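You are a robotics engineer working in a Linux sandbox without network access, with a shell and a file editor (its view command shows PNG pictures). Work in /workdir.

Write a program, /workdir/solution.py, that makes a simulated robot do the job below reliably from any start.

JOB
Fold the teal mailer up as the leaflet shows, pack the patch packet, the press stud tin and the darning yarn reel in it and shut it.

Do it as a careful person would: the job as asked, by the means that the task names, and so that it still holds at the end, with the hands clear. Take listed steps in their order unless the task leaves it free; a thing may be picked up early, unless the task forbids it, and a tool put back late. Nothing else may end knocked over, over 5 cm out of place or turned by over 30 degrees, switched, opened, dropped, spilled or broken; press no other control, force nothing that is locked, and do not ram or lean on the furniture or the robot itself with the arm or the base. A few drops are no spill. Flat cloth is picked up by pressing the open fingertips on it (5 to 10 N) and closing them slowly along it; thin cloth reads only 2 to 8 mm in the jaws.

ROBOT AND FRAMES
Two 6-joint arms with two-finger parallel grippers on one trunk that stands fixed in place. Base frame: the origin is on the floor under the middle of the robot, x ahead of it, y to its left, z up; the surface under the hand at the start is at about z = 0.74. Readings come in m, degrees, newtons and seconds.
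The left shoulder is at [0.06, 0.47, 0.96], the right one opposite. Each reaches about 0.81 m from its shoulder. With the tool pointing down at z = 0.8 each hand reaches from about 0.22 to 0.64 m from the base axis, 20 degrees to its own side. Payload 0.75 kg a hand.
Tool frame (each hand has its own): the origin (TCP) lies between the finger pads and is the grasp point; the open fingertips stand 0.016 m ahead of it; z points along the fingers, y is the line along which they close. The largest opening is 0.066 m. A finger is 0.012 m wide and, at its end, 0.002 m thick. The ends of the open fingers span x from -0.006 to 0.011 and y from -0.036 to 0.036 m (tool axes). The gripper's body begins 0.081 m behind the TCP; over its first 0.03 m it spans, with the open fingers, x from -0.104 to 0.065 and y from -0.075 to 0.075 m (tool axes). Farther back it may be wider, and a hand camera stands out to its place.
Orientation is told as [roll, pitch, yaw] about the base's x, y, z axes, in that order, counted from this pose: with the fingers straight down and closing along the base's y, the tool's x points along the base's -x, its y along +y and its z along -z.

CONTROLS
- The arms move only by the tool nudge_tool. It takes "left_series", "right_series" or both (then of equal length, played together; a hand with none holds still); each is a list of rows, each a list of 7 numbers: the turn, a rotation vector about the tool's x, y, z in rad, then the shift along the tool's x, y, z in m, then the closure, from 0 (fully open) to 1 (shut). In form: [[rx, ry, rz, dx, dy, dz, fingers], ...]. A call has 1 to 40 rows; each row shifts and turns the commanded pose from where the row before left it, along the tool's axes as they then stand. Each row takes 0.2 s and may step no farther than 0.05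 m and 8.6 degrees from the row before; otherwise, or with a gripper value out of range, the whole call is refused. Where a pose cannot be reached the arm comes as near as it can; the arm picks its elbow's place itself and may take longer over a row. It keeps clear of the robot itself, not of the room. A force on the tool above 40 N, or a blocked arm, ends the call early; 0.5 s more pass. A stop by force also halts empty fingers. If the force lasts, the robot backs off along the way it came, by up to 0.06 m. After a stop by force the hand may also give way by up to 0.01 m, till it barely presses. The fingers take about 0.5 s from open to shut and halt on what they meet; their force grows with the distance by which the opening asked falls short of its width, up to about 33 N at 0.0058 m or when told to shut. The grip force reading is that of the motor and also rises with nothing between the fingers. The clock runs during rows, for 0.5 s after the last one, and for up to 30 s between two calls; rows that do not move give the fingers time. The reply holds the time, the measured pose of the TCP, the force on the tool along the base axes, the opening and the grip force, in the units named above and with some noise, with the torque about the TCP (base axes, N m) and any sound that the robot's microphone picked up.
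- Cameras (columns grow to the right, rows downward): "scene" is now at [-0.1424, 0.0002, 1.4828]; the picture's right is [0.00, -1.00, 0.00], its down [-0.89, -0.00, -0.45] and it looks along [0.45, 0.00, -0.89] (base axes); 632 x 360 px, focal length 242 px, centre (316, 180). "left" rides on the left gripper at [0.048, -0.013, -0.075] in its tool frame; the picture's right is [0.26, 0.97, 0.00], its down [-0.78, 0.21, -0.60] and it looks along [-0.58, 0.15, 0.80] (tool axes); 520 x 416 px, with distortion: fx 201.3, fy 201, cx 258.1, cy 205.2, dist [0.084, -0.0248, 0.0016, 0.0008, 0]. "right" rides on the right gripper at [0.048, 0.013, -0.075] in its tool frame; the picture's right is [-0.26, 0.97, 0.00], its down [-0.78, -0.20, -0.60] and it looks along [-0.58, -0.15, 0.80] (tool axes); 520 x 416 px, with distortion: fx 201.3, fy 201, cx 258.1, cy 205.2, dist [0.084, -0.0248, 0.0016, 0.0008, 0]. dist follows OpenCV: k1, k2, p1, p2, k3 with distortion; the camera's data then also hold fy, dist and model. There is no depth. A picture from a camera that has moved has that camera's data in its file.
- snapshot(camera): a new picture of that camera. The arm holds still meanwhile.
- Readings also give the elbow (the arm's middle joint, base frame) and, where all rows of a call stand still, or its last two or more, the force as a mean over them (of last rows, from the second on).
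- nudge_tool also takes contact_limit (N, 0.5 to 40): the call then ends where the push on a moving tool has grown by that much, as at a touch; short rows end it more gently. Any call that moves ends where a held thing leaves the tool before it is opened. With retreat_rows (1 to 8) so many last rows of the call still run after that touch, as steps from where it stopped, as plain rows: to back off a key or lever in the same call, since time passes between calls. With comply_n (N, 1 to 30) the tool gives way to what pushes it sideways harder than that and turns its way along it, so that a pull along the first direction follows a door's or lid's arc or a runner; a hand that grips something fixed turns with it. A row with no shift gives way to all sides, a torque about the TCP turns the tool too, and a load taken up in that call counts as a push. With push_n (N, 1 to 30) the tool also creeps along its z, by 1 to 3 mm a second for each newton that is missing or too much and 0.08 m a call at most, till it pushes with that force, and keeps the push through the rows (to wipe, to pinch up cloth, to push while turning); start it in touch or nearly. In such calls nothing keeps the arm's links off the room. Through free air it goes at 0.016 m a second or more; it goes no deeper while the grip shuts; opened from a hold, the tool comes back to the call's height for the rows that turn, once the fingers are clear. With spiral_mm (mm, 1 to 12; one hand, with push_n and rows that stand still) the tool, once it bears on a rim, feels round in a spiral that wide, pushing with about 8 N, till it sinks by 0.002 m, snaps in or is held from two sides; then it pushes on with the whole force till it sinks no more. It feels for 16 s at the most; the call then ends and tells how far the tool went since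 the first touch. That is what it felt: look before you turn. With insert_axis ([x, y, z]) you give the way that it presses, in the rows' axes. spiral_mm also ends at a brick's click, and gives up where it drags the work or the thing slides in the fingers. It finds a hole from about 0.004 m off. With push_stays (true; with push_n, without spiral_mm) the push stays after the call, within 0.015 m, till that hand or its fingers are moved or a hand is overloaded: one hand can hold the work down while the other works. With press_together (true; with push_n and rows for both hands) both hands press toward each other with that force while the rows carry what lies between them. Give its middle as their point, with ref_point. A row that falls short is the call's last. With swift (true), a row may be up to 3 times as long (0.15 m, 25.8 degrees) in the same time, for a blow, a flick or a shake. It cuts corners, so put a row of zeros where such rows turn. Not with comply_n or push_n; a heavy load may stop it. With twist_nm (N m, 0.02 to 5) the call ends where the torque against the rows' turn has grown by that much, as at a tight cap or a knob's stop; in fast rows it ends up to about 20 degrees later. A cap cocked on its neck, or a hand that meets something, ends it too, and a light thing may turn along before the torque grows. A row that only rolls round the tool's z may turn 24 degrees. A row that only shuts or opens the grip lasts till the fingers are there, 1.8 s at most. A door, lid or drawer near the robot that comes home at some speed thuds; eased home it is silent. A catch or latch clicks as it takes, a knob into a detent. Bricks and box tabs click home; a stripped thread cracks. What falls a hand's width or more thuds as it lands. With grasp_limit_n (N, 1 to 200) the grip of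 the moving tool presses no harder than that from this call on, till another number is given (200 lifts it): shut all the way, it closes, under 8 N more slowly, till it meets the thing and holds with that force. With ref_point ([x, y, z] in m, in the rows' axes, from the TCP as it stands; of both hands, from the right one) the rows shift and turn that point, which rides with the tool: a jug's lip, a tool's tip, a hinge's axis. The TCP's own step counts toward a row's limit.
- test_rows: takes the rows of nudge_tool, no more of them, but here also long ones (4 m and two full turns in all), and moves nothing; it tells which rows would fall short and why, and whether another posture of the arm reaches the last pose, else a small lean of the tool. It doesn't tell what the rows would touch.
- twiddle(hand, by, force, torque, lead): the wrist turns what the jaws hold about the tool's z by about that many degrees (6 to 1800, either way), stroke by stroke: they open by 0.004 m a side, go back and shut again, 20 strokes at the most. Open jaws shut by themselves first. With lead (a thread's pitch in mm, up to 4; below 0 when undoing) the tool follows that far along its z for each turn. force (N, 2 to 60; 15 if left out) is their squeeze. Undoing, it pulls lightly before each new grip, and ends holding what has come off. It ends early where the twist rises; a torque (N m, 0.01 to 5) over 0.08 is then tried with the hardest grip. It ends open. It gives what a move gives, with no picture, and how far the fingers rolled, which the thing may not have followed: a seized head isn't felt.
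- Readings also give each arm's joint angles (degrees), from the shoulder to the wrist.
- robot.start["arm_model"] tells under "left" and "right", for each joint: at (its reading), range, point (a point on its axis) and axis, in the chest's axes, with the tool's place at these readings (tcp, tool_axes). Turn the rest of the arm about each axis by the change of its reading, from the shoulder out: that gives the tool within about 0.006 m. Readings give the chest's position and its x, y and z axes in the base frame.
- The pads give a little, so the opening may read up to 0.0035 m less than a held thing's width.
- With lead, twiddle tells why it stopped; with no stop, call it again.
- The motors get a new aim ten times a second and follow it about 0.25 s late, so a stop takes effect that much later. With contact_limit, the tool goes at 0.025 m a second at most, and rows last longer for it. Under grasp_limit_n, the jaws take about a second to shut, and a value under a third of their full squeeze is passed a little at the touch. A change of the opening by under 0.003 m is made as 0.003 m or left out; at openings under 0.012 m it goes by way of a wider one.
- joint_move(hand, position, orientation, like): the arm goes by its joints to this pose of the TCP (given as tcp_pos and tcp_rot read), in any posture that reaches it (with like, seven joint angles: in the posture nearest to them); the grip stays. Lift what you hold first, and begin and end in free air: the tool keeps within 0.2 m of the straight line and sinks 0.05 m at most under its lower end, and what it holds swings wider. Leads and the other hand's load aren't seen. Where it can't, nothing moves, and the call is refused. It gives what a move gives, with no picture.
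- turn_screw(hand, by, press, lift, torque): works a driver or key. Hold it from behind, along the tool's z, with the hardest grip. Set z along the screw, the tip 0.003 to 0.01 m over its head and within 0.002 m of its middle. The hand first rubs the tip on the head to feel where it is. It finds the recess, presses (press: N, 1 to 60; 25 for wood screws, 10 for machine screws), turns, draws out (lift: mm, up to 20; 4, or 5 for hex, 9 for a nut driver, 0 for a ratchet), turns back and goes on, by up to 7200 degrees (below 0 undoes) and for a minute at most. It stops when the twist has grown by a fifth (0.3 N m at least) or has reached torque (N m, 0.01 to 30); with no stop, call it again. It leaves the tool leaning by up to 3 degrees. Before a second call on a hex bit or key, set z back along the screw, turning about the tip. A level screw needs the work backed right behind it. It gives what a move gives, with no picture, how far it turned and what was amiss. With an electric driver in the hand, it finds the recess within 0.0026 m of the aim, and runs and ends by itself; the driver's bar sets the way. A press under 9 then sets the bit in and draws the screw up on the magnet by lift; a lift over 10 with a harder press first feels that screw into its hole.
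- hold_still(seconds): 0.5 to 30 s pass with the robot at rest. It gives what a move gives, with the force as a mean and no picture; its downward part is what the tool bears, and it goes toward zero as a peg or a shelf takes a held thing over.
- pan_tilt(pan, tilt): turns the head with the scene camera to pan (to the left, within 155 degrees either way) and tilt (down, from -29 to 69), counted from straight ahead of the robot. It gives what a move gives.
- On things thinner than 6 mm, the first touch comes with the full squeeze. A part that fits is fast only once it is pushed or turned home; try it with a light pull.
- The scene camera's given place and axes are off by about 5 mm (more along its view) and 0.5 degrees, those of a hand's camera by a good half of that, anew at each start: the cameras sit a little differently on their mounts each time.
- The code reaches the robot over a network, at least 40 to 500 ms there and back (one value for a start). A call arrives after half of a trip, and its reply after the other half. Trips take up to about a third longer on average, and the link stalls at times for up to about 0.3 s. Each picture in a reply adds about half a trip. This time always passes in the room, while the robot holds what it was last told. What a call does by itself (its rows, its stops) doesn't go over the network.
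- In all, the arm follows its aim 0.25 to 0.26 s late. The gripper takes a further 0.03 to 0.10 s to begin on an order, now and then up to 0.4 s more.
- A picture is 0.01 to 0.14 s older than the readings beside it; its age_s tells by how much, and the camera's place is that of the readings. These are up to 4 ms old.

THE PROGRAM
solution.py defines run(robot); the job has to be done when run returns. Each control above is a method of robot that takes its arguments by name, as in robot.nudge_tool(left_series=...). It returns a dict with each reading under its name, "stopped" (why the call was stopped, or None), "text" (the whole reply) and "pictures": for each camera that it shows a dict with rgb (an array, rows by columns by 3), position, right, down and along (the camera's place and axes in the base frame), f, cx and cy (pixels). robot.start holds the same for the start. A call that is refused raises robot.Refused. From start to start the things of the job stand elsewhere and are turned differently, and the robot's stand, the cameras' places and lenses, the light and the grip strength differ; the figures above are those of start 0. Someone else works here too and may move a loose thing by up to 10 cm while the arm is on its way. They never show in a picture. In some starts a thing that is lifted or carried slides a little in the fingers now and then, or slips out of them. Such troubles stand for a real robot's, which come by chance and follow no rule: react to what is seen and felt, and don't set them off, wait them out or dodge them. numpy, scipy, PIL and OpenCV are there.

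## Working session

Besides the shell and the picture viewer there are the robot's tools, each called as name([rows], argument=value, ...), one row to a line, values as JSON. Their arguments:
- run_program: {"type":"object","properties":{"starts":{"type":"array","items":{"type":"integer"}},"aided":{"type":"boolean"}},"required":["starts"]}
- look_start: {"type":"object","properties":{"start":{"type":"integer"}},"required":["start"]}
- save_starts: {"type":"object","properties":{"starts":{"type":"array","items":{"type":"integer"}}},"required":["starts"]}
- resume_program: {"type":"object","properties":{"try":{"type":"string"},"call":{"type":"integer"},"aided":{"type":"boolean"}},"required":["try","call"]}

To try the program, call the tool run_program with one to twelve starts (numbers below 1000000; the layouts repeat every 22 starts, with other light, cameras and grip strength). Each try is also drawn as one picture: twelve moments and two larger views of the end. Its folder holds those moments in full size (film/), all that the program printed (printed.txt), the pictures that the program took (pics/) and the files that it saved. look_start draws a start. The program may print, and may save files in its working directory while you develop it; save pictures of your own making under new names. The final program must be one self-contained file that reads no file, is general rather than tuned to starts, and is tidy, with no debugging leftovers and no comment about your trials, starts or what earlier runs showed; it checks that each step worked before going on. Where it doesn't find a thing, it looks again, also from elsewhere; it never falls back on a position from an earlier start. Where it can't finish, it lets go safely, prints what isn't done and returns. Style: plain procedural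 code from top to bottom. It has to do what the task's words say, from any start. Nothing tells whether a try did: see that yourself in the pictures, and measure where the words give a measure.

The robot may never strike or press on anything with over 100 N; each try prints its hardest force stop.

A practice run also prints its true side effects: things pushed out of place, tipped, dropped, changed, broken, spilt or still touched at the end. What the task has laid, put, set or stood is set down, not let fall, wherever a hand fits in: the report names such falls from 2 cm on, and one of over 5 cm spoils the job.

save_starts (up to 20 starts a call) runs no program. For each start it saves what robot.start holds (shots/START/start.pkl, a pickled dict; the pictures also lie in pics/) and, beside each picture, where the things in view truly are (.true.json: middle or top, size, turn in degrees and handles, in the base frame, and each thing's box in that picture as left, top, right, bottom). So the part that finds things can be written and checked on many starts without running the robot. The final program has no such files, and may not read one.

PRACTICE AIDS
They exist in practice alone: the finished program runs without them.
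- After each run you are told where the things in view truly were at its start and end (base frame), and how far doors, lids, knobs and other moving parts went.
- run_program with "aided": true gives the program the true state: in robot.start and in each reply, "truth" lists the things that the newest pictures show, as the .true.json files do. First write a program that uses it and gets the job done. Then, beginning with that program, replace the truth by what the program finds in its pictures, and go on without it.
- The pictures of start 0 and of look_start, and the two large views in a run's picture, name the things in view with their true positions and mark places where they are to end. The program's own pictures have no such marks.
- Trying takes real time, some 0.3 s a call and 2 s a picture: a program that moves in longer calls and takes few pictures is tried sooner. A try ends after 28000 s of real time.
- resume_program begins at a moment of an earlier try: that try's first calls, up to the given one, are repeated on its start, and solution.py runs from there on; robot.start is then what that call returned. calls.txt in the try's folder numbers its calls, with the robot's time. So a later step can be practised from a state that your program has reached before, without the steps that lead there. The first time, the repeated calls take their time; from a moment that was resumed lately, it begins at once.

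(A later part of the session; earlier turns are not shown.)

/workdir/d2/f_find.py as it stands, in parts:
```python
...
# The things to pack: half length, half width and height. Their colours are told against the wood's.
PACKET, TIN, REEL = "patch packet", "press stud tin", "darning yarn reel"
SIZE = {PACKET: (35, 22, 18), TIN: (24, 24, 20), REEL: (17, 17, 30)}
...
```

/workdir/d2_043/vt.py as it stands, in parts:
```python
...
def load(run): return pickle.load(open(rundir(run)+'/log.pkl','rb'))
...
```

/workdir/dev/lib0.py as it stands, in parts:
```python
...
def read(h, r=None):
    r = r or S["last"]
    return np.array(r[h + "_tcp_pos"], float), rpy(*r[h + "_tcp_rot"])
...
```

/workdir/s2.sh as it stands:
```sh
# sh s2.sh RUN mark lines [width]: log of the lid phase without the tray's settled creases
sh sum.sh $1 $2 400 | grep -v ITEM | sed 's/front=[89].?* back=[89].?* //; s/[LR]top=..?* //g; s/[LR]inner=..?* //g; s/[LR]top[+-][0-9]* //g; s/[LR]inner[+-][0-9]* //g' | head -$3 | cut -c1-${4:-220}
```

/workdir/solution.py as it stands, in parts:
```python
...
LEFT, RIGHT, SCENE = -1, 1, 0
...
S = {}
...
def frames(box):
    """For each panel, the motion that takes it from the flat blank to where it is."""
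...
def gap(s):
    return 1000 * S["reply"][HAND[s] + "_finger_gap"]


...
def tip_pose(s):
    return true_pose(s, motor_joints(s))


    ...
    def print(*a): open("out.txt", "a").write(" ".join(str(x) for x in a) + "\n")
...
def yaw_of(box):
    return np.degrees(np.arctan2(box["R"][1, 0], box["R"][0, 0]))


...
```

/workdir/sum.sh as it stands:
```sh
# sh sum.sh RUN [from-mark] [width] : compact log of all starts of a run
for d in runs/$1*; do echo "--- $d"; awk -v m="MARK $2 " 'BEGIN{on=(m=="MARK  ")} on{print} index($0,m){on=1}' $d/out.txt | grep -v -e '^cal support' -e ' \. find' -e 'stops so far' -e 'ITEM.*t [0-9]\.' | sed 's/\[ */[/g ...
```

```bash
cd /workdir && sh sum.sh 045_start2 tin 250; tail -50 runs/045_start2/calls.txt | head -40 | cut -c1-200; cat runs/045_start2/printed.txt | tail
```

```text
--- runs/045_start2
#58 centre_tray t421 p [5 370.6 0.2] r [0.2 0 0.6] front=91 back=90 Ltop=92 Linner=87 ERR [0.1 2.2 -0.2] [-0.3 0 0 ] Ltop-6 Rtop+3 Linner+6 Rinner-3 n 228
 ITEM darning yarn reel [351.9 477.2 15 ] -65.0 0 t 428.2
 ITEM darning yarn reel [386.9 491.1 15 ] -67.0 0 t 435.7
 darning yarn reel gap 33.0 yaw -15.0
#59 (pick_up) t449 p [5 370.6 0.2] r [0.3 0 0.6] front=91 back=89 Ltop=92 Linner=87 
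 >> stopped in row 7 (right hand): the held thing left the tool; the commanded pose is now the measured one
Trouble: the right hand lost its grip
 ITEM darning yarn reel [384.1 527.1 17 ] -80.0 90 t 452.6
#60 (attempt) t452 p [5 370.6 0.2] r [0.3 0 0.6] front=91 back=89 Ltop=92 Linner=87 
== MARK trouble t 452.6
#61 centre_tray t468 p [5 370.6 0.2] r [0.3 0 0.6] front=91 back=89 Ltop=92 Linner=87 ERR [0.1 2.2 -0.2] [-0.3 0 0 ] Ltop-6 Rtop+3 Linner+6 Rinner-3 n 229
 darning yarn reel gap 0.0 yaw -15.0
 ITEM darning yarn reel [623.6 620.8 17 ] 109.0 90 t 484.0
#62 (pick_up) t484 p [5 370.6 0.2] r [0.3 0 0.6] front=91 back=89 Ltop=92 Linner=87 
 ITEM darning yarn reel [661.7 632.7 17 ] -71.0 90 t 491.9
Trouble: the darning yarn reel is not in sight
#63 (attempt) t497 p [5 370.7 0.3] r [0.2 0 0.6] front=91 back=90 Ltop=92 Linner=87 
== MARK trouble t 497.5
#64 centre_tray t510 p [5 370.6 0.2] r [0.3 0 0.6] front=91 back=89 Ltop=92 Linner=87 ERR [0.1 2.2 -0.2] [-0.3 0 0 ] Ltop-6 Rtop+3 Linner+6 Rinner-3 n 227
Trouble: the darning yarn reel is not in sight
#65 (attempt) t516 p [5 370.7 0.3] r [0.2 0 0.6] front=91 back=90 Ltop=92 Linner=87 
== MARK trouble t 516.8
#66 centre_tray t530 p [5 370.6 0.2] r [0.3 0 0.6] front=91 back=89 Ltop=92 Linner=87 ERR [0.1 2.3 -0.2] [-0.3 0 0 ] Ltop-6 Rtop+3 Linner+6 Rinner-3 n 230
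Trouble: the darning yarn reel is not in sight
#67 (attempt) t536 p [5 370.7 0.3] r [0.2 0 0.6] front=91 back=90 Ltop=92 Linner=87 
== MARK trouble t 536.1
NOT DONE reel
306 484.1 s snapshot
307 485.9 s nudge_tool
308 486.7 s nudge_tool
309 491.9 s nudge_tool
310 492.0 s snapshot
311 493.7 s nudge_tool
312 493.7 s snapshot
313 495.8 s nudge_tool
314 495.9 s snapshot
315 497.5 s nudge_tool
316 497.6 s snapshot
317 497.7 s snapshot
318 498.6 s joint_move
319 500.0 s nudge_tool
320 500.8 s nudge_tool
321 501.9 s nudge_tool
322 503.9 s nudge_tool
323 504.7 s joint_move
324 506.1 s nudge_tool
325 506.9 s nudge_tool
326 508.0 s nudge_tool
327 510.8 s nudge_tool
328 510.9 s snapshot
329 511.2 s snapshot
330 513.0 s nudge_tool
331 513.0 s snapshot
332 515.1 s nudge_tool
333 515.2 s snapshot
334 516.8 s nudge_tool
335 516.9 s snapshot
336 517.0 s snapshot
337 517.9 s joint_move
338 519.3 s nudge_tool
339 520.1 s nudge_tool
340 521.2 s nudge_tool
341 523.2 s nudge_tool
342 524.0 s joint_move
343 525.4 s nudge_tool
344 526.2 s nudge_tool
345 527.4 s nudge_tool
```

View /workdir/runs/045_start2/film.png

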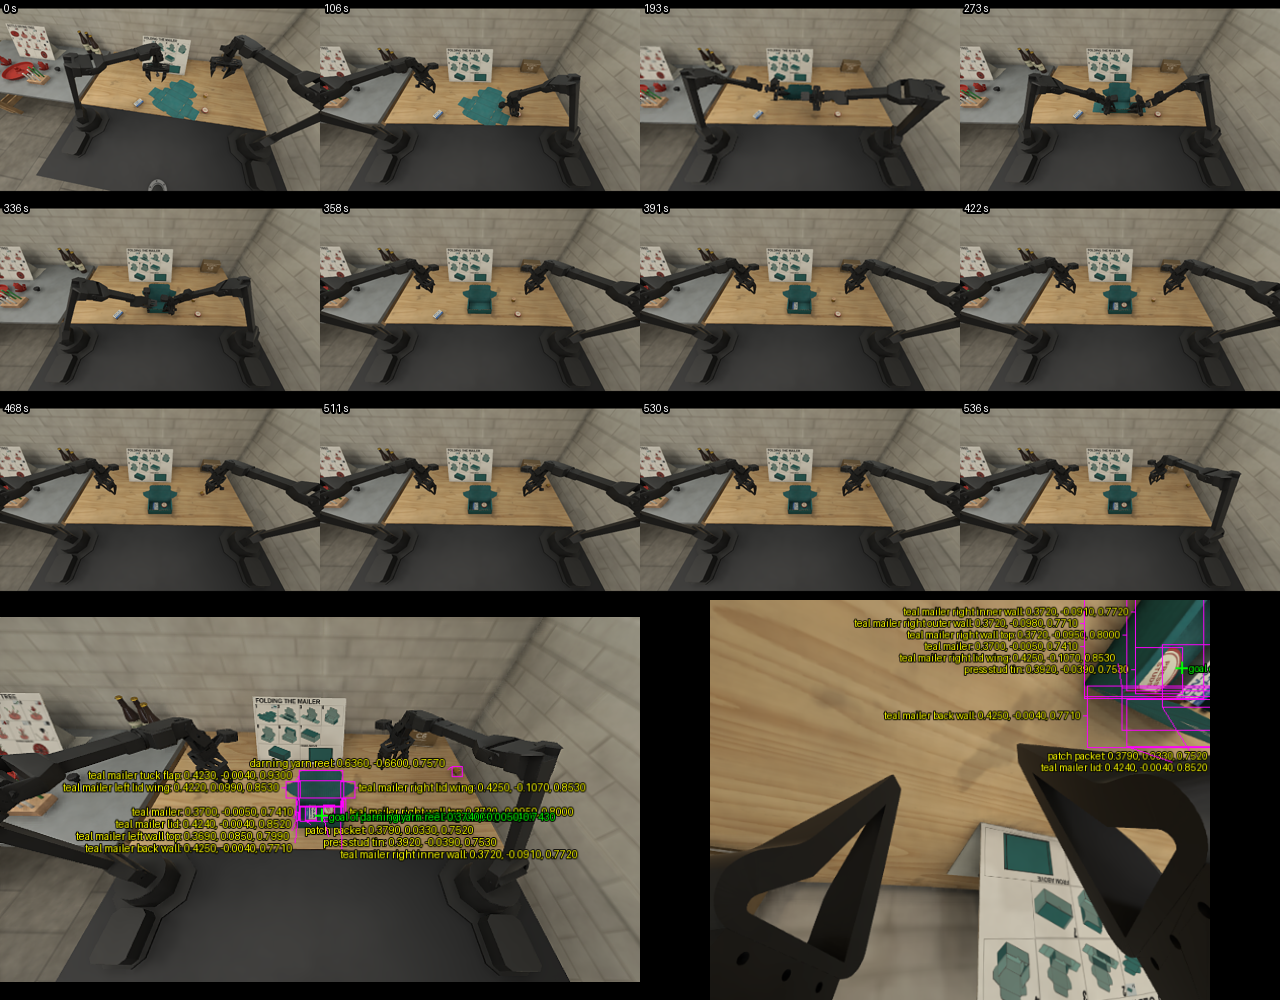

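```bash
cd /workdir && for s in 0 13 17 4 7 9 14 2; do echo "-- $s"; grep -E "ITEM|MARK (packet|tin|reel|tuck|shut|cal)" runs/045_start$s/out.txt | grep -v "t 0\.\|t [0-9]\.[0-9]$" | sed 's/  */ /g; s/darning yarn //; s/press stud //; s/patch //; s/ITEM//; s/== MARK/=/' | tr '\n' ';' | cut -c1-1200; echo; done
```

```text
-- 0
= cal t 90.3;  packet [-208.8 521.8 9. ] 32.0 0 t 114.0;  packet [-203.8 525.8 11. ] 32.0 0 t 459.2;  packet [-187.3 353.7 80. ] 0.0 1 t 464.4;  packet [-21.1 376.2 12. ] -1.0 0 t 470.4;  packet [-25.1 376.3 12. ] -1.0 0 t 483.8;= packet t 483.8;  tin [202.6 342.3 85. ] -27.0 0 t 504.6;  tin [ 51. 387.6 13. ] -27.0 0 t 510.4;  packet [-21.1 373.2 12. ] 0.0 0 t 522.6;= tin t 522.6;  reel [376.7 577.8 15. ] -96.0 0 t 531.1;  reel [209.7 347.3 91. ] -80.0 0 t 561.7;  reel [ 21.7 349.9 20. ] -81.0 0 t 567.7;= reel t 580.0;  packet [-21.1 379.2 12. ] -1.0 0 t 599.5;  tin [ 54.1 393.6 13. ] -26.0 0 t 599.5;  reel [ 22.7 355.9 18. ] -81.0 0 t 599.5;  packet [-40.1 375.4 12. ] 0.0 0 t 620.4;  tin [ 35. 389.8 13. ] -25.0 0 t 620.4;  reel [ 3.7 352. 18. ] -80.0 0 t 620.4;  packet [-35.1 379.4 12. ] 0.0 0 t 636.9;  tin [ 40.1 393.7 13. ] -26.0 0 t 636.9;  reel [ 9.7 356. 18. ] -80.0 0 t 636.9;  packet [-32. 382.3 12. ] 0.0 0 t 641.1;  tin [ 43.1 397.7 13. ] -26.0 0 t 641.1;  reel [ 11.8 359. 18. ] -80.0 0 t 641.1;= tuck t 676.3;  tin [ 44.2 403.7 13. ] -27.0 0 t 691.2;  reel [ 10.8 365. 18. ] -82.0 0 t 691.2;  tin [ 45.1 399.7 13. ] -26.0 0 t 702.3;  reel [ 9.8 361. 18. ] -82.0 0 t 702.3;= sh

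-- 13
= cal t 80.0;  packet [-323.6 315.7 9. ] -24.0 0 t 99.4;  tin [357.2 344.9 10. ] -94.0 0 t 110.3;  packet [-188.8 358.5 86. ] 179.0 0 t 404.6;  packet [-39. 383.4 12. ] 180.0 1 t 409.6;  packet [-43. 382.4 12. ] 178.0 0 t 420.9;= packet t 420.9;  tin [185.2 346.8 85. ] -36.0 0 t 438.3;  tin [ 33. 391.9 13. ] -36.0 0 t 443.3;  packet [-38. 379.4 12. ] 179.0 0 t 454.5;= tin t 454.5;  reel [191.2 345.8 87. ] -94.0 0 t 474.0;  reel [ 3.2 347.7 23. ] -101.0 21 t 479.2;  packet [-41. 381.4 12. ] 177.0 0 t 490.3;  reel [ 2.3 342.7 18. ] -101.0 0 t 490.3;= reel t 490.3;  packet [-40. 379.4 12. ] 178.0 0 t 525.4;  reel [ 4.3 341.7 18. ] -100.0 0 t 525.4;  packet [-41. 384.4 12. ] 178.0 0 t 540.3;  tin [ 34.9 395.9 13. ] -36.0 0 t 540.3;  reel [ 2.2 345.7 18. ] -101.0 0 t 540.3;  tin [ 32.9 398.9 13. ] -35.0 0 t 543.8;  reel [ 0.2 348.7 18. ] -100.0 0 t 543.8;= tuck t 576.4;  tin [ 35.9 402.9 13. ] -36.0 0 t 589.2;  reel [ 1.2 352.7 18. ] -101.0 0 t 589.2;  tin [ 37.9 392.9 13. ] -38.0 0 t 615.9;  reel [ 0.2 345.7 18. ] -103.0 0 t 615.9;  packet [-42.1 396.4 12. ] 172.0 0 t 633.8;  tin [ 40.9 398.9 13. ] -40.0 0 t 633.8;  reel [ 0.2 355.7 18. ] -105.0 0 t 633.8;  packet [-44. 388.4 12. ] 178

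-- 17
= cal t 78.8;  packet [-222.4 545.6 9. ] -36.0 0 t 101.6;  packet [-180.8 349.8 83. ] 1.0 0 t 422.9;  packet [-28.9 379.2 12. ] 1.0 1 t 428.3;  packet [-31.8 378.2 12. ] 0.0 0 t 439.4;= packet t 439.4;  tin [324.1 393.4 11. ] -80.0 0 t 453.2;  tin [195.2 351. 84. ] -34.0 1 t 457.5;  tin [ 42.1 392.5 13. ] -34.0 0 t 462.4;  packet [-27.8 376.3 12. ] 1.0 0 t 473.5;= tin t 473.5;  reel [202.2 354. 86. ] -74.0 1 t 492.9;  reel [ 14.2 351.4 18. ] -75.0 0 t 497.9;  packet [-30.8 377.2 12. ] -2.0 0 t 509.1;= reel t 509.1;  packet [-38.8 375.2 12. ] -2.0 0 t 543.4;  tin [ 37.1 390.5 13. ] -34.0 0 t 543.4;  reel [ 6.2 349.4 18. ] -75.0 0 t 543.4;  packet [-29.8 376.2 12. ] -1.0 0 t 558.1;  tin [ 45.1 391.5 13. ] -34.0 0 t 558.1;  reel [ 14.2 351.4 18. ] -75.0 0 t 558.1;  packet [-27.9 380.3 12. ] -1.0 0 t 561.6;  tin [ 47.1 394.5 13. ] -35.0 0 t 561.6;  reel [ 16.2 355.4 18. ] -75.0 0 t 561.6;= tuck t 592.2;  tin [ 51.1 400.5 13. ] -35.0 0 t 604.6;  reel [ 17.2 360.4 18. ] -76.0 0 t 604.6;  tin [ 54.1 394.5 13. ] -38.0 0 t 613.5;  reel [ 17.2 355.4 18. ] -79.0 0 t 613.5;= shut t 631.3;

-- 4
= cal t 75.4;  packet [-321.8 386.1 9. ] -19.0 0 t 92.8;  tin [303.3 298.8 10. ] -53.0 0 t 110.4;  packet [-392.8 364. 9. ] -21.0 0 t 384.9;  packet [-186.8 352.3 84. ] -180.0 0 t 409.1;  packet [-37.8 381.4 12. ] -180.0 0 t 413.7;  packet [-40.8 380.4 12. ] 179.0 0 t 425.4;= packet t 425.4;  tin [189.3 348.7 85. ] 65.0 0 t 442.2;  tin [ 36.2 389.5 13. ] 65.0 0 t 446.8;  packet [-35.8 377.4 12. ] 180.0 0 t 457.7;= tin t 457.7;  reel [194.2 352.7 92. ] -34.0 0 t 475.8;  reel [ 8.2 351.5 20. ] -34.0 0 t 480.6;= reel t 492.4;  packet [-39.8 382.4 12. ] 179.0 0 t 538.1;  tin [ 35.2 394.5 13. ] 66.0 0 t 538.1;  reel [ 4.2 356.5 18. ] -33.0 0 t 538.1;  packet [-40.8 386.4 12. ] 179.0 0 t 541.5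;  tin [ 34.2 398.5 13. ] 66.0 0 t 541.5;  reel [ 4.2 360.5 18. ] -33.0 0 t 541.5;  reel [ 3.2 357.5 18. ] -34.0 0 t 552.6;= tuck t 571.2;  tin [ 36.2 400.5 13. ] 66.0 0 t 583.6;  reel [ 4.2 361.5 18. ] -34.0 0 t 583.6;  tin [ 37.2 405.5 13. ] 64.0 0 t 598.2;  reel [ 3.2 365.5 18. ] -34.0 0 t 598.2;

-- 7
= cal t 73.3;  packet [-322.5 467.5 9. ] -21.0 0 t 92.0;  tin [263.4 376.7 11. ] -88.0 0 t 110.1;  tin [299.3 369.7 10. ] -86.0 0 t 112.9;  packet [-187.7 347.3 86. ] -178.0 0 t 436.6;  packet [-36.6 376.1 14. ] -179.0 1 t 441.1;= packet t 451.7;  tin [189.3 350.8 84. ] -41.0 0 t 468.4;  tin [ 35.4 392. 13. ] -41.0 0 t 472.9;= tin t 484.6;  reel [194.3 356.8 91. ] -55.0 0 t 504.6;  reel [ 7.3 354.1 22. ] -55.0 1 t 509.2;  packet [-38.7 375.1 12. ] -179.0 0 t 520.7;  reel [ 6.3 354.1 18. ] -56.0 0 t 520.7;= reel t 520.7;  packet [-40.6 381.1 13. ] 179.0 1 t 535.5;  tin [ 34.4 397. 13. ] -43.0 1 t 535.5;  reel [ 4.3 360.1 19. ] -57.0 1 t 535.5;  reel [ 4.3 360.1 18. ] -56.0 0 t 566.2;= tuck t 599.0;  tin [ 36.4 404. 13. ] -43.0 0 t 610.6;  reel [ 5.3 366.1 18. ] -57.0 0 t 610.6;  tin [ 37.4 401. 13. ] -42.0 0 t 618.1;= shut t 634.9;

-- 9
= cal t 76.9;  packet [-251.9 520.5 9. ] 14.0 1 t 97.4;  tin [304.2 285.6 10. ] -127.0 1 t 118.5;  packet [-188.9 353.5 82. ] 0.0 0 t 453.4;  packet [-37.9 381.6 12. ] 0.0 0 t 458.1;  packet [-41.9 380.6 12. ] -1.0 0 t 469.1;= packet t 469.1;  tin [184.1 349.6 86. ] -9.0 0 t 486.0;  tin [ 35.1 391.6 13. ] -9.0 0 t 490.8;= tin t 502.4;  reel [192.1 352.6 95. ] -99.0 0 t 522.5;  reel [ 6.1 353.6 20. ] -99.0 0 t 527.5;= reel t 539.3;  packet [-39.9 385.6 12. ] -2.0 0 t 555.0;  tin [ 37.1 396.6 13. ] -9.0 0 t 555.0;  reel [ 6.1 359.6 18. ] -99.0 0 t 555.0;  packet [-40.9 380.6 12. ] -2.0 0 t 572.2;  reel [ 5.1 354.6 18. ] -99.0 0 t 572.2;  tin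 [ 37.1 394.6 13. ] -8.0 0 t 586.4;  reel [ 7.1 357.6 18. ] -99.0 0 t 586.4;  packet [-37.9 386.6 12. ] -1.0 0 t 589.9;  tin [ 39.1 397.6 13. ] -9.0 0 t 589.9;  reel [ 8.1 360.6 18. ] -99.0 0 t 589.9;  tin [ 40.1 395.6 13. ] -8.0 0 t 620.0;= tuck t 620.0;  tin [ 43.1 402.6 13. ] -9.0 0 t 632.7;  reel [ 10.1 364.6 18. ] -100.0 0 t 632.7;  tin [ 47.1 386.6 23. ] -13.0 26 t 642.5;  reel [ 8.1 399.6 24. ] -125.0 26 t 642.5;  tin [ 49.1 402.6 13. ] -13.0 0 t 649.4;  reel [ 10.1 413.6 18. ] -128.0 0 t 649.4;= shut t 659.9;

-- 14
= cal t 75.2;  packet [-321.4 369.1 9. ] -36.0 1 t 91.8;

-- 2
= cal t 71.7;  packet [-321. 299.7 10. ] -32.0 0 t 87.6;  tin [302. 310.5 12. ] -78.0 0 t 105.5;  packet [-187.8 357. 85. ] 180.0 0 t 375.4;  packet [-34.6 382.2 12. ] -180.0 0 t 379.7;= packet t 390.2;  tin [192.2 350. 87. ] 26.0 0 t 405.7;  tin [ 37.4 391.8 14. ] 25.0 0 t 410.1;  packet [-32.6 379.2 12. ] -179.0 0 t 421.7;= tin t 421.7;  reel [351.9 477.2 15. ] -65.0 0 t 428.2;  reel [386.9 491.1 15. ] -67.0 0 t 435.7;  reel [384.1 527.1 17. ] -80.0 90 t 452.6;  reel [623.6 620.8 17. ] 109.0 90 t 484.0;  reel [661.7 632.7 17. ] -71.0 90 t 491.9;
```

```bash
cd /workdir && sh sum.sh 045_start14 rfe 260 | head -24; sh sum.sh 045_start9 rfe 260 | head -16
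```

```text
--- runs/045_start14
#31 hold_front t276 p [3 383.3 0.1] r [0.1 0 1 ] front=90 back=84 lid=2 Lfe=94 Rfe=92 Lbe=94 Rbe=92? ERR [-0.9 -0.8 2.6] [-2.4 0.1 0.6] Lfe-3 Lbe+4 n 239
#32 (roll_wall) t289 p [4 385.4 0.6] r [-0.1 0.3 2.2] front=90 back=85 lid=2? Lfe=94 Rfe=92 Lbe=94 Rbe=89 Router=89 Rtop=94 Rinner=54 | L dp [0 -5 -1] dr [-1 1 0] err [2 1 1] F [-7 -5 5]
 gap 8.7 8.7
#33 (roll_wall) t294 p [7 383.4 0.1] r [0.1 0 1 ] front=90 back=85 lid=2? Lfe=94 Rfe=90 Lbe=94 Rbe=90 Router=90 Rtop=72 Rinner=109 | L dp [0 -5 -1] dr [-1 0 0] err [4 0 0] F [-3 -4 4]
#34 roll_wall t298 p [7.6 383.6 0.2] r [0.2 0 0.8] front=90 back=85 lid=2 Lfe=94 Rfe=89 Lbe=94 Rbe=89 Router=51 Rtop=50 Rinner=62 ERR [-1 0 3.9] [-1.5 0.2 0.3] Lfe-3 Rfe+6 Lbe+6 Rbe+6 Rtop-14 n 256
Trouble: the right wall does not stay rolled
#35 (attempt) t298 p [7.6 383.6 0.2] r [0.2 0 0.8] front=90 back=85 lid=2 Lfe=94 Rfe=89 Lbe=94 Rbe=89? Router=51 Rtop=50 Rinner=62 | L dp [-1 -5 -1] dr [-1 0 0] err [4 0 0] F [-2 -3 5]
== MARK trouble t 298.7
#36 hold_front t310 p [3.9 380.2 0.1] r [0.2 -0.1 -0.5] front=90 back=85 lid=2 Lfe=94 Rfe=89 Lbe=94 Rbe=89? Router=51 Rtop=50? Rinner=62 ERR [-1.7 0 2.6] [-2 0.3 0.6] Lfe-3 Rfe+6 Lbe+6 Router+3 n 191
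 >> stopped in row 32 (right hand): the force on the tool passed its limit at 41 N (the readings are from after the stop); the commanded pose is now the measured one
Trouble: a move was cut short
#37 (attempt) t319 p [-5.2 388.6 0.1] r [0.3 0.1 4.7] front=90 back=85 lid=2 Lfe=94 Rfe=91 Lbe=94 Rbe=89? Router=54 Rtop=65 Rinner=53 | L dp [-1 -5 -1] dr [-2 3 0] err [-1 7 4] F [0 2 0]
== MARK trouble t 319.1
#38 hold_front t331 p [1.9 385.1 1.5] r [0.1 -0.8 0.3] front=89 back=85 lid=2 Lfe=94 Rfe=91 Lbe=94 Rbe=89? Router=46 Rtop=65? Rinner=57 ERR [-1.2 0.2 2.2] [-2.1 0.5 0.7] Rfe+3 Lbe+6 Router+5 Rinner+10 n 197
 >> stopped in row 32 (right hand): the force on the tool passed its limit at 40 N (the readings are from after the stop); the commanded pose is now the measured one
Trouble: a move was cut short
#39 (attempt) t339 p [-6.2 390.5 0.1] r [0 0 5.3] front=89 back=85 lid=2 Lfe=94 Rfe=92 Lbe=94 Rbe=89? Router=49 Rtop=68 Rinner=52 | L dp [0 -5 -1] dr [-3 3 0] err [-1 8 3] F [-1 2 0]
== MARK trouble t 339.6
#40 hold_front t351 p [-1.5 390.2 1.9] r [-1.1 -0.3 1.1] front=88 back=85 lid=2 Lfe=94 Rfe=92 Lbe=94 Rbe=89? Router=44 Rtop=68? Rinner=58 ERR [-0.9 -0.3 2.3] [-1.8 0.5 0.8] lid+3 Lbe+6 Router+5 Rinner+12 n 194
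 >> stopped in row 33 (right hand): the force on the tool passed its limit at 40 N (the readings are from after the stop); the commanded pose is now the measured one
Trouble: a move was cut short
#41 (attempt) t359 p [-10.6 397.6 0.3] r [0.2 0.1 5.6] front=88 back=85 lid=2 Lfe=94 Rfe=92 Lbe=94 Rbe=89? Router=42 Rtop=68 Rinner=54 | L dp [0 -4 -2] dr [-3 3 0] err [-5 15 4] F [0 2 -1]
== MARK trouble t 359.9
--- runs/045_start9
#33 hold_front t304 p [0.3 379 0.2] r [0.2 0 -0.1] front=90 back=85 Lfe=94 Rfe=93 Lbe=93 Rbe=93? ERR [-0.2 0.3 1.1] [-1.5 0.1 0.1] n 228
#34 (roll_wall) t317 p [2.5 382.8 0.1] r [0.2 0 0.1] front=90 back=86 Lfe=94 Rfe=93 Lbe=93 Rbe=90 Router=89 Rtop=96 Rinner=51 | L dp [0 -3 1] dr [-1 0 0] err [3 4 0] F [-6 -4 5]
 gap 8.4 8.4
#35 (roll_wall) t322 p [5.3 381.6 0.2] r [0.3 0 -1.1] front=90 back=86 Lfe=94 Rfe=90 Lbe=93 Rbe=90 Router=90 Rtop=70 Rinner=110 | L dp [0 -3 1] dr [-1 -1 0] err [4 3 0] F [-4 -3 5]
#36 roll_wall t326 p [4.8 382.3 0.1] r [0.2 0.1 -0.5] front=90 back=86 Lfe=94 Rfe=90 Lbe=93 Rbe=90 Router=90 Rtop=70 Rinner=109 ERR [-0.4 0.5 1.7] [-0.9 0.3 0.4] Rfe+5 Rbe+5 Rtop+10 Rinner-9 n 274
#37 (lock_wall) t330 p [4.8 382.5 0.1] r [0.3 0 -0.5] front=90 back=86 Lfe=94 Rfe=90 Lbe=93 Rbe=90? Router=90 Rtop=70 Rinner=108 | L dp [0 -3 1] dr [-1 0 0] err [4 3 0] F [-2 -1 4]
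#38 (lock_wall) t335 p [5 382.6 0.1] r [0.2 0 -0.4] front=90 back=86 Lfe=94 Rfe=90 Lbe=93 Rbe=90? Router=90 Rtop=70 Rinner=108 | L dp [0 -3 1] dr [-1 0 0] err [5 4 0] F [0 -1 3]
#39 (lock_wall) t340 p [5.3 382.6 0.1] r [0.1 0 -0.4] front=90 back=86 Lfe=94 Rfe=90 Lbe=93 Rbe=90? Router=90 Rtop=71 Rinner=108 | L dp [0 -2 1] dr [-1 0 0] err [5 4 0] F [-1 0 4]
 click 0
Trouble: the right wall does not lock
#40 (attempt) t342 p [5.4 382.6 0 ] r [0.1 0 -0.4] front=90 back=86 Lfe=94 Rfe=90 Lbe=93 Rbe=90? Router=90 Rtop=70 Rinner=108 | L dp [0 -2 1] dr [-1 0 0] err [5 4 0] F [-1 -1 6]
== MARK trouble t 342.6
#41 hold_front t354 p [2.4 379 0.6] r [-0.2 0 -0.6] front=89 back=86 Lfe=94 Rfe=90 Lbe=93 Rbe=90? Router=90 Rtop=70 Rinner=108 ERR [-0.5 0.9 0.9] [-0.8 0.3 0.4] Rfe+5 Rtop+10 Rinner-8 n 205
#42 (roll_wall) t361 p [1.6 378.7 0.5] r [-0.3 0 -0.4] front=89 back=86 Lfe=94 Rfe=90 Lbe=93 Rbe=90? Router=90 Rtop=70 Rinner=107 | L dp [0 -2 1] dr [-1 0 0] err [1 1 2] F [6 5 -6]
 gap 8.6 8.6
```

```bash
cd /workdir && sh s2.sh 045_start9 wings 16 250; sh s2.sh 045_start4 tuck 14 250;  sh s2.sh 045_start13 wings 14 250; sh sum.sh 045_start7 cal 330 | sed -n '14,30p'
```

```text
--- runs/045_start9
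#81 centre_tray t589 p [2.8 375.9 0.2] r [0.3 0 -0.5] Lwing=95 Rwing=96 ERR [0.1 2.4 -0.2] [-0.3 0 0.2] n 169
#82 pinch<crease_tuck t601 p [2.8 375.5 0.2] r [0.1 0 -0.5] lid=2 Lwing=95 Rwing=96 ERR [0.4 1.9 0 ] [0 0.1 0 ] n 235
#83 pinch<crease_tuck t606 p [2.8 374.2 0.3] r [0.3 -0.1 -0.8] lid=2 Lwing=95 Rwing=96 ERR [0.2 2.1 0.5] [-0.4 0.2 0.2] back+3 lid-3 n 209
#84 (crease_tuck) t615 p [3.3 375.7 0.2] r [0.3 0 0 ] lid=5 Lwing=95 Rwing=96 | L dp [1 -1 1] dr [0 0 0] err [1 1 -1] F [-5 -4 8]
#85 crease_tuck t620 p [3.9 373.7 0.1] r [0.2 0 0.1] lid=2 tuck=55 Lwing=95 Rwing=96 ERR [-0.2 0.8 0.4] [-0.3 0.1 0.5] n 261
== MARK tuck t 620.0
#86 (tuck_in) t632 p [4.7 378.5 0.3] r [0.4 0.1 -1.6] lid=52 tuck=109 Lwing=95? Rwing=96 
 tuck err [-0.7 -0.6 0 ] [1.7 3.4 -3.6]
#87 (tuck_in) t634 p [4.7 378.7 0.3] r [0.1 0 -1.9] lid=60 tuck=108 Lwing=95? Rwing=96 
 tuck err [-0.3 -1.8 -1.1] [1.6 3.4 -3.7]
#88 (tuck_in) t636 p [4.7 378.7 0.2] r [0 0.1 -1.7] lid=68 tuck=106 Lwing=95? Rwing=96 
 tuck err [0.4 -3 -1.7] [1.6 3.3 -3.8]
#89 (tuck_in) t638 p [4.7 378.7 0.2] r [0 0.1 -1.6] lid=73 tuck=103 Lwing=95? Rwing=96 
 >> stopped in row 10 (left hand): the held thing left the tool; the commanded pose is now the measured one
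#90 (press_lid) t642 p [6.8 359.2 23.7] r [-26.1 1.2 -5.4] lid=88 tuck=91 Lwing=95? Rwing=96 
--- runs/045_start4
#78 (tuck_in) t583 p [-2.5 376.9 0.1] r [0.2 -0.1 -0.9] lid=51 tuck=114 Lwing=93? Rwing=92 
 tuck err [-0.3 -0.3 -1.5] [-0.2 1.8 8 ]
#79 (tuck_in) t585 p [-3.4 377.4 0.1] r [0.3 -0.1 -1.4] lid=58 tuck=115 Lwing=93? Rwing=92 
 tuck err [-0.2 -0.5 -1.2] [-0.3 1.5 7.9]
#80 (tuck_in) t587 p [-3.5 377.4 0.2] r [0.4 0 -1.4] lid=65 tuck=115 Lwing=93? Rwing=92 
 tuck err [-0.5 -0.8 -1.3] [-0.4 1.4 8.1]
#81 (tuck_in) t588 p [-3.8 377.4 0.2] r [0.3 0 -1.5] lid=70 tuck=114 Lwing=93? Rwing=92 
#82 (press_lid) t591 p [-2.9 376.4 1.2] r [-0.9 0 -0.8] lid=67 tuck=103 Lwing=93? Rwing=92 
#83 (press_lid) t598 p [-3.5 379.8 0.3] r [0.2 0 -2.8] lid=91 tuck=88 Lwing=93? Rwing=92 
#84 press_lid t608 p [-3.7 379.7 0.2] r [0.3 0 -3 ] lid=91 tuck=88 Lwing=93? Rwing=92 ERR [0 1.8 -0.2] [-0.4 0.1 0.2] lid-55 tuck-20 n 195
Trouble: the lid does not stay shut
#85 (attempt) t608 p [-3.7 379.7 0.2] r [0.3 0 -3 ] lid=91 tuck=88 Lwing=93? Rwing=92 
== MARK trouble t 608.6
--- runs/045_start13
#71 centre_tray t543 p [-2.6 376.1 0 ] r [-0.1 0.1 0 ] Lwing=96 Rwing=95 ERR [-0.2 1.9 0 ] [0 0 -0.1] n 169
#72 pinch<crease_tuck t556 p [-2.7 374.7 0 ] r [0 0 -0.4] Lwing=96 Rwing=95 ERR [0.1 2.1 0.2] [0.1 0 -0.1] n 235
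#73 pinch<crease_tuck t562 p [-2.8 374.7 0.3] r [0.1 0 -0.3] Lwing=96 Rwing=95 ERR [-0.1 1.5 1 ] [0 0.3 0.1] n 211
#74 (crease_tuck) t571 p [-2 375.3 0.1] r [0.1 0 0.1] lid=3 Lwing=96 Rwing=95 | L dp [2 3 0] dr [0 0 0] err [2 -2 -1] F [-2 -3 6]
#75 crease_tuck t576 p [-2.2 374.8 0.2] r [0.2 0.1 0.4] tuck=56 Lwing=96? Rwing=95 ERR [0.2 0.2 0.3] [-0.3 0.1 0.2] n 268
== MARK tuck t 576.4
#76 (tuck_in) t589 p [-2.8 378.8 0.2] r [0 0.2 -1.5] lid=51 tuck=107 Lwing=96? Rwing=95 
 tuck err [1.3 -2.4 -1.6] [1.8 2.3 -2.6]
#77 (tuck_in) t590 p [-3.3 379.7 0.2] r [0.2 0 -1.6] lid=60 tuck=106 Lwing=96? Rwing=95 
 tuck err [1.4 -0.2 8 ] [1.6 2.2 -2.7]
#78 (tuck_in) t593 p [-3.3 379.7 0.1] r [0.1 0.1 -1.8] lid=60 tuck=106 Lwing=96? Rwing=95 
Trouble: the tuck flap is caught on the front wall
#79 (attempt) t593 p [-3.3 379.7 0.1] r [0.1 0.1 -1.8] lid=60 tuck=106 Lwing=96? Rwing=95 
#7 slide_to t133 p [-1.5 299.8 0.6] r [0 0 0.8] ERR [-0.1 0.3 -0.7] [0 0 0] n 259
 tips [-144.3 58.3 0 ] [117.7 115.7 0.9] [-1 0 0] [9 10 1]
#8 slide_to t135 p [-8.5 287.4 0.5] r [0 0 -2.2] ERR [-0.2 0.4 -0.7] [0 0 0] n 235
 tips [-139.2 58.2 -0.1] [112.3 115.9 0.7] [-2 0 0] [0 0 1]
#9 slide_to t138 p [-5.1 285.7 0.5] r [0 0 -2.1] ERR [0.1 0.7 -0.6] [0 0.1 0 ] n 219
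 tips [-139.1 58.3 -0.3] [110.1 119.8 0.6] [-3 0 0] [-2 -3 0]
#10 slide_to t141 p [-4.4 286.2 0.5] r [0 0 -2.2] ERR [0.2 0.6 -0.6] [-0.1 0.1 0.1] n 215
 tips [-139.2 58.1 -0.3] [109 122.4 0.8] [-5 1 0] [-3 -7 1]
#11 slide_to t144 p [-0.8 288.4 0.4] r [0 -0.1 -0.9] ERR [0.2 0.7 -0.6] [0 0.1 0 ] n 229
 tips [-139.4 58.2 0.1] [107.6 124.6 0.6] [-5 2 0] [-3 -6 0]
#12 slide_to t147 p [-0.6 288.5 0.3] r [0.3 0.1 -0.9] ERR [0.3 0.1 -0.4] [-0.3 0 0.1] n 222
 >> right hand out of reach, approached as far as the arm can: row 1 (row 1: the arm would meet the robot's body; short by 0.02 m and 2.0 degrees)
Trouble: a move was cut short
#13 (attempt) t160 p [-0.6 288.6 0.5] r [0 0.1 -0.9] 
== MARK trouble t 160.1
#14 slide_to t181 p [-0.6 288.5 0.3] r [0.2 0.1 -0.9] ERR [0 0.1 -0.4] [-0.2 0 0.1] n 222
 >> right hand out of reach, approached as far as the arm can: row 35 (row 35: the arm would meet the robot's body; short by 0.004 m and 0.0 degrees)
```

```bash
cd /workdir && cat > /tmp/b.py <<'E'
import pickle,glob
dry=True
exec(open('/workdir/solution.py').read())
for d in sorted(glob.glob('/workdir/runs/045*')):
    L=pickle.load(open(d+'/log.pkl','rb'))
    for i,e in enumerate(L):
        if e.get("tag") in("tuck_in",) and "true" in e:
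            S.update(arm=e["arm"],reply=e["snaps"][0]["reply"]); t=e["true"]; b=e["box"]
            r=t["R"].T@(tip_pose(RIGHT)[0]-t["p"]); p0,R0=frames(t)["lid"]; p,R=tip_pose(LEFT)
            print(d[-7:],i,'stop',r,'est-true',b["p"]-t["p"],round(yaw_of(b)-yaw_of(t),1),'back %.0f lid %.0f tuck %.0f'%(t["back"],t["lid"],t["tuck"]),'L on lid',R0.T@(p-p0),'gap',gap(LEFT))
E
python3 /tmp/b.py; grep -h "^#.* take_by_lid" runs/045*/out.txt | cut -c1-150
```

```text
_start0 76 stop [27.5 55.9 58. ] est-true [ 0.  -5.2  0.3] 2.2 back 91 lid 50 tuck 113 L on lid [ 21.9 204.3  14.7] gap 26.599999999999998
_start0 77 stop [28.8 55.7 58.4] est-true [ 1.2 -5.2  0.4] 2.2 back 91 lid 58 tuck 113 L on lid [ 22.6 204.5  12.9] gap 27.0
_start0 78 stop [28.9 55.9 58.3] est-true [ 1.7 -5.2  0.4] 2.4 back 91 lid 65 tuck 113 L on lid [ 22.6 204.8  13.4] gap 26.8
_start0 79 stop [28.8 55.5 58.4] est-true [ 1.1 -5.1  0.4] 2.1 back 91 lid 70 tuck 112 L on lid [ 22.8 204.8  13.3] gap 27.0
start13 76 stop [30.4 55.8 47.5] est-true [ 0.9 -6.3  0.3] 2.1 back 91 lid 51 tuck 107 L on lid [ 22.9 207.2  13.7] gap 27.599999999999998
start13 77 stop [31.1 55.6 47.4] est-true [ 1.3 -7.2  0.4] 2.2 back 91 lid 60 tuck 106 L on lid [ 24.1 206.9  13.3] gap 27.599999999999998
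start13 78 stop [30.7 55.5 47.4] est-true [ 1.4 -7.2  0.4] 2.4 back 91 lid 60 tuck 106 L on lid [ 24.4 208.   15.2] gap 29.4
start13 82 stop [28.6 56.2 51.9] est-true [-0.6 -4.4  0. ] 0.9 back 90 lid 52 tuck 110 L on lid [ 21.5 205.6  13.5] gap 27.0
start13 83 stop [29.  56.1 52.1] est-true [-0.1 -5.  -0.1] 1.0 back 91 lid 59 tuck 111 L on lid [ 21.7 204.9  13.4] gap 27.2
start13 84 stop [28.8 56.1 52.5] est-true [ 0.1 -4.8 -0. ] 1.2 back 91 lid 66 tuck 110 L on lid [ 21.7 205.7  13.9] gap 27.2
start13 85 stop [28.9 55.7 53.1] est-true [ 0.  -4.9  0. ] 1.2 back 91 lid 72 tuck 109 L on lid [ 21.7 205.9  13. ] gap 27.2
start17 79 stop [26.9 56.7 48.8] est-true [-0.8 -4.3 -0. ] 2.2 back 91 lid 53 tuck 110 L on lid [ 21.3 204.6  13. ] gap 27.2
start17 80 stop [27.6 56.4 48.6] est-true [ 0.4 -5.1  0.1] 2.6 back 91 lid 60 tuck 111 L on lid [ 21.2 203.7  12.9] gap 27.5
start17 81 stop [27.2 56.4 48.4] est-true [-0.1 -4.8  0.1] 2.5 back 91 lid 68 tuck 106 L on lid [ 21.2 205.8  12.5] gap 27.5
start17 82 stop [27.1 56.3 48.3] est-true [-0.2 -4.8  0. ] 2.5 back 91 lid 72 tuck 104 L on lid [ 21.6 207.   13.4] gap 27.5
_start4 78 stop [27.4 56.  58. ] est-true [-2.2 -3.3  0.5] 0.5 back 91 lid 51 tuck 114 L on lid [ 19.7 203.3  12.9] gap 27.400000000000002
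_start4 79 stop [27.9 56.1 58. ] est-true [-1.2 -3.7  0.5] 1.0 back 91 lid 58 tuck 115 L on lid [ 19.6 202.1  13. ] gap 27.400000000000002
_start4 80 stop [27.7 55.9 57.9] est-true [-1.2 -3.8  0.4] 1.1 back 91 lid 65 tuck 115 L on lid [ 19.6 202.6  13.4] gap 27.400000000000002
_start4 81 stop [27.9 55.8 58.2] est-true [-0.9 -3.7  0.4] 1.1 back 91 lid 70 tuck 114 L on lid [ 19.7 203.   13.4] gap 27.400000000000002
_start4 88 stop [28.9 56.6 51.4] est-true [-0.  -0.9 -0.3] 1.1 back 91 lid 91 tuck 88 L on lid [ 19.6 190.7 -43.9] gap 26.599999999999998
_start4 89 stop [28.9 56.5 51.9] est-true [ 0.  -0.7 -0.3] 1.1 back 91 lid 91 tuck 88 L on lid [ 19.4 195.3 -33.1] gap 26.599999999999998
_start4 90 stop [28.8 56.6 52.3] est-true [ 0.  -0.7 -0.3] 1.1 back 91 lid 91 tuck 88 L on lid [ 18.  200.2 -19.8] gap 26.599999999999998
_start4 91 stop [28.6 56.4 52.7] est-true [ 0.  -0.7 -0.3] 1.1 back 91 lid 91 tuck 88 L on lid [ 19.9 201.8 -14. ] gap 26.599999999999998
_start7 83 stop [26.8 56.  46.5] est-true [-1.4 -3.8  0.1] 1.1 back 91 lid 52 tuck 112 L on lid [ 19.6 204.6  14.5] gap 28.2
_start7 84 stop [27.  56.4 46.8] est-true [-1.7 -3.9  0.5] 0.8 back 91 lid 58 tuck 114 L on lid [ 19.4 204.2  13.5] gap 26.4
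_start7 85 stop [26.7 56.3 46.6] est-true [-1.9 -3.8  0.4] 0.8 back 91 lid 66 tuck 113 L on lid [ 19.5 204.8  13.4] gap 26.4
_start7 86 stop [26.8 56.4 46.4] est-true [-1.6 -3.8  0.5] 1.0 back 91 lid 71 tuck 112 L on lid [ 19.8 205.3  12.4] gap 26.4
_start9 86 stop [28.5 57.1 46.2] est-true [-1.  -3.8  0.2] 2.2 back 91 lid 52 tuck 109 L on lid [ 20.3 204.7  12.2] gap 26.700000000000003
_start9 87 stop [28.5 57.  46.4] est-true [-0.9 -4.   0.2] 2.4 back 91 lid 60 tuck 108 L on lid [ 19.9 204.6  12.3] gap 27.3
_start9 88 stop [28.4 57.  46.5] est-true [-0.9 -4.   0.3] 2.3 back 91 lid 68 tuck 106 L on lid [ 20.2 205.8  12.6] gap 27.0
_start9 89 stop [28.5 56.8 46.5] est-true [-0.9 -3.9  0.3] 2.2 back 91 lid 73 tuck 103 L on lid [ 20.9 207.   12.5] gap 27.0
#8 take_by_lid t163 p [  0.8 284.1  33. ] r [30.  -0.1 -0.6] front=-3 ERR [ 0.2 -0.   0.7] [-0.7 -0.3 -0.1]  n 203
#9 take_by_lid t143 p [  0.2 281.6  34.1] r [31.1  0.2  0.3] front=-3 ERR [-0.  -0.6  1.7] [-0.7 -0.1 -0.1] front+3 n 210
#8 take_by_lid t131 p [  2.9 283.7  28.6] r [26.2 -0.1 -0.2] front=-3 ERR [-0.2  0.6  0.2] [-0.7 -0.   0.2]  n 229
#11 take_by_lid t153 p [ -4.2 279.2  33. ] r [29.7  0.2 -0.3] front=-3 ERR [0.  0.1 0.8] [ 0.2 -0.2 -0. ] front+3 n 208
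#11 take_by_lid t143 p [ -0.7 284.8  31.7] r [27.1 -0.3  0.3] front=-3 ERR [ 0.3 -0.1 -0. ] [-0.3  0.2  0.1]  n 232
#11 take_by_lid t149 p [  0.8 280.2  37.5] r [31.8  0.1 -0.2] front=-3 ERR [-0.3 -0.6  2. ] [-0.  -1.  -0.6]  n 208
#15 take_by_lid t194 p [ -0.6 281.   27.5] r [28.2  0.3 -1.2] front=-3 ERR [ 0.4  0.4 -0.2] [-0.5 -0.1 -0. ] front+3 n 230
#10 take_by_lid t157 p [  1.5 278.9  41.3] r [34.4  0.3 -0.6] front=-4 ERR [-0.1  0.   0.8] [-0.8 -0.3 -0.1] front+4 n 212
```

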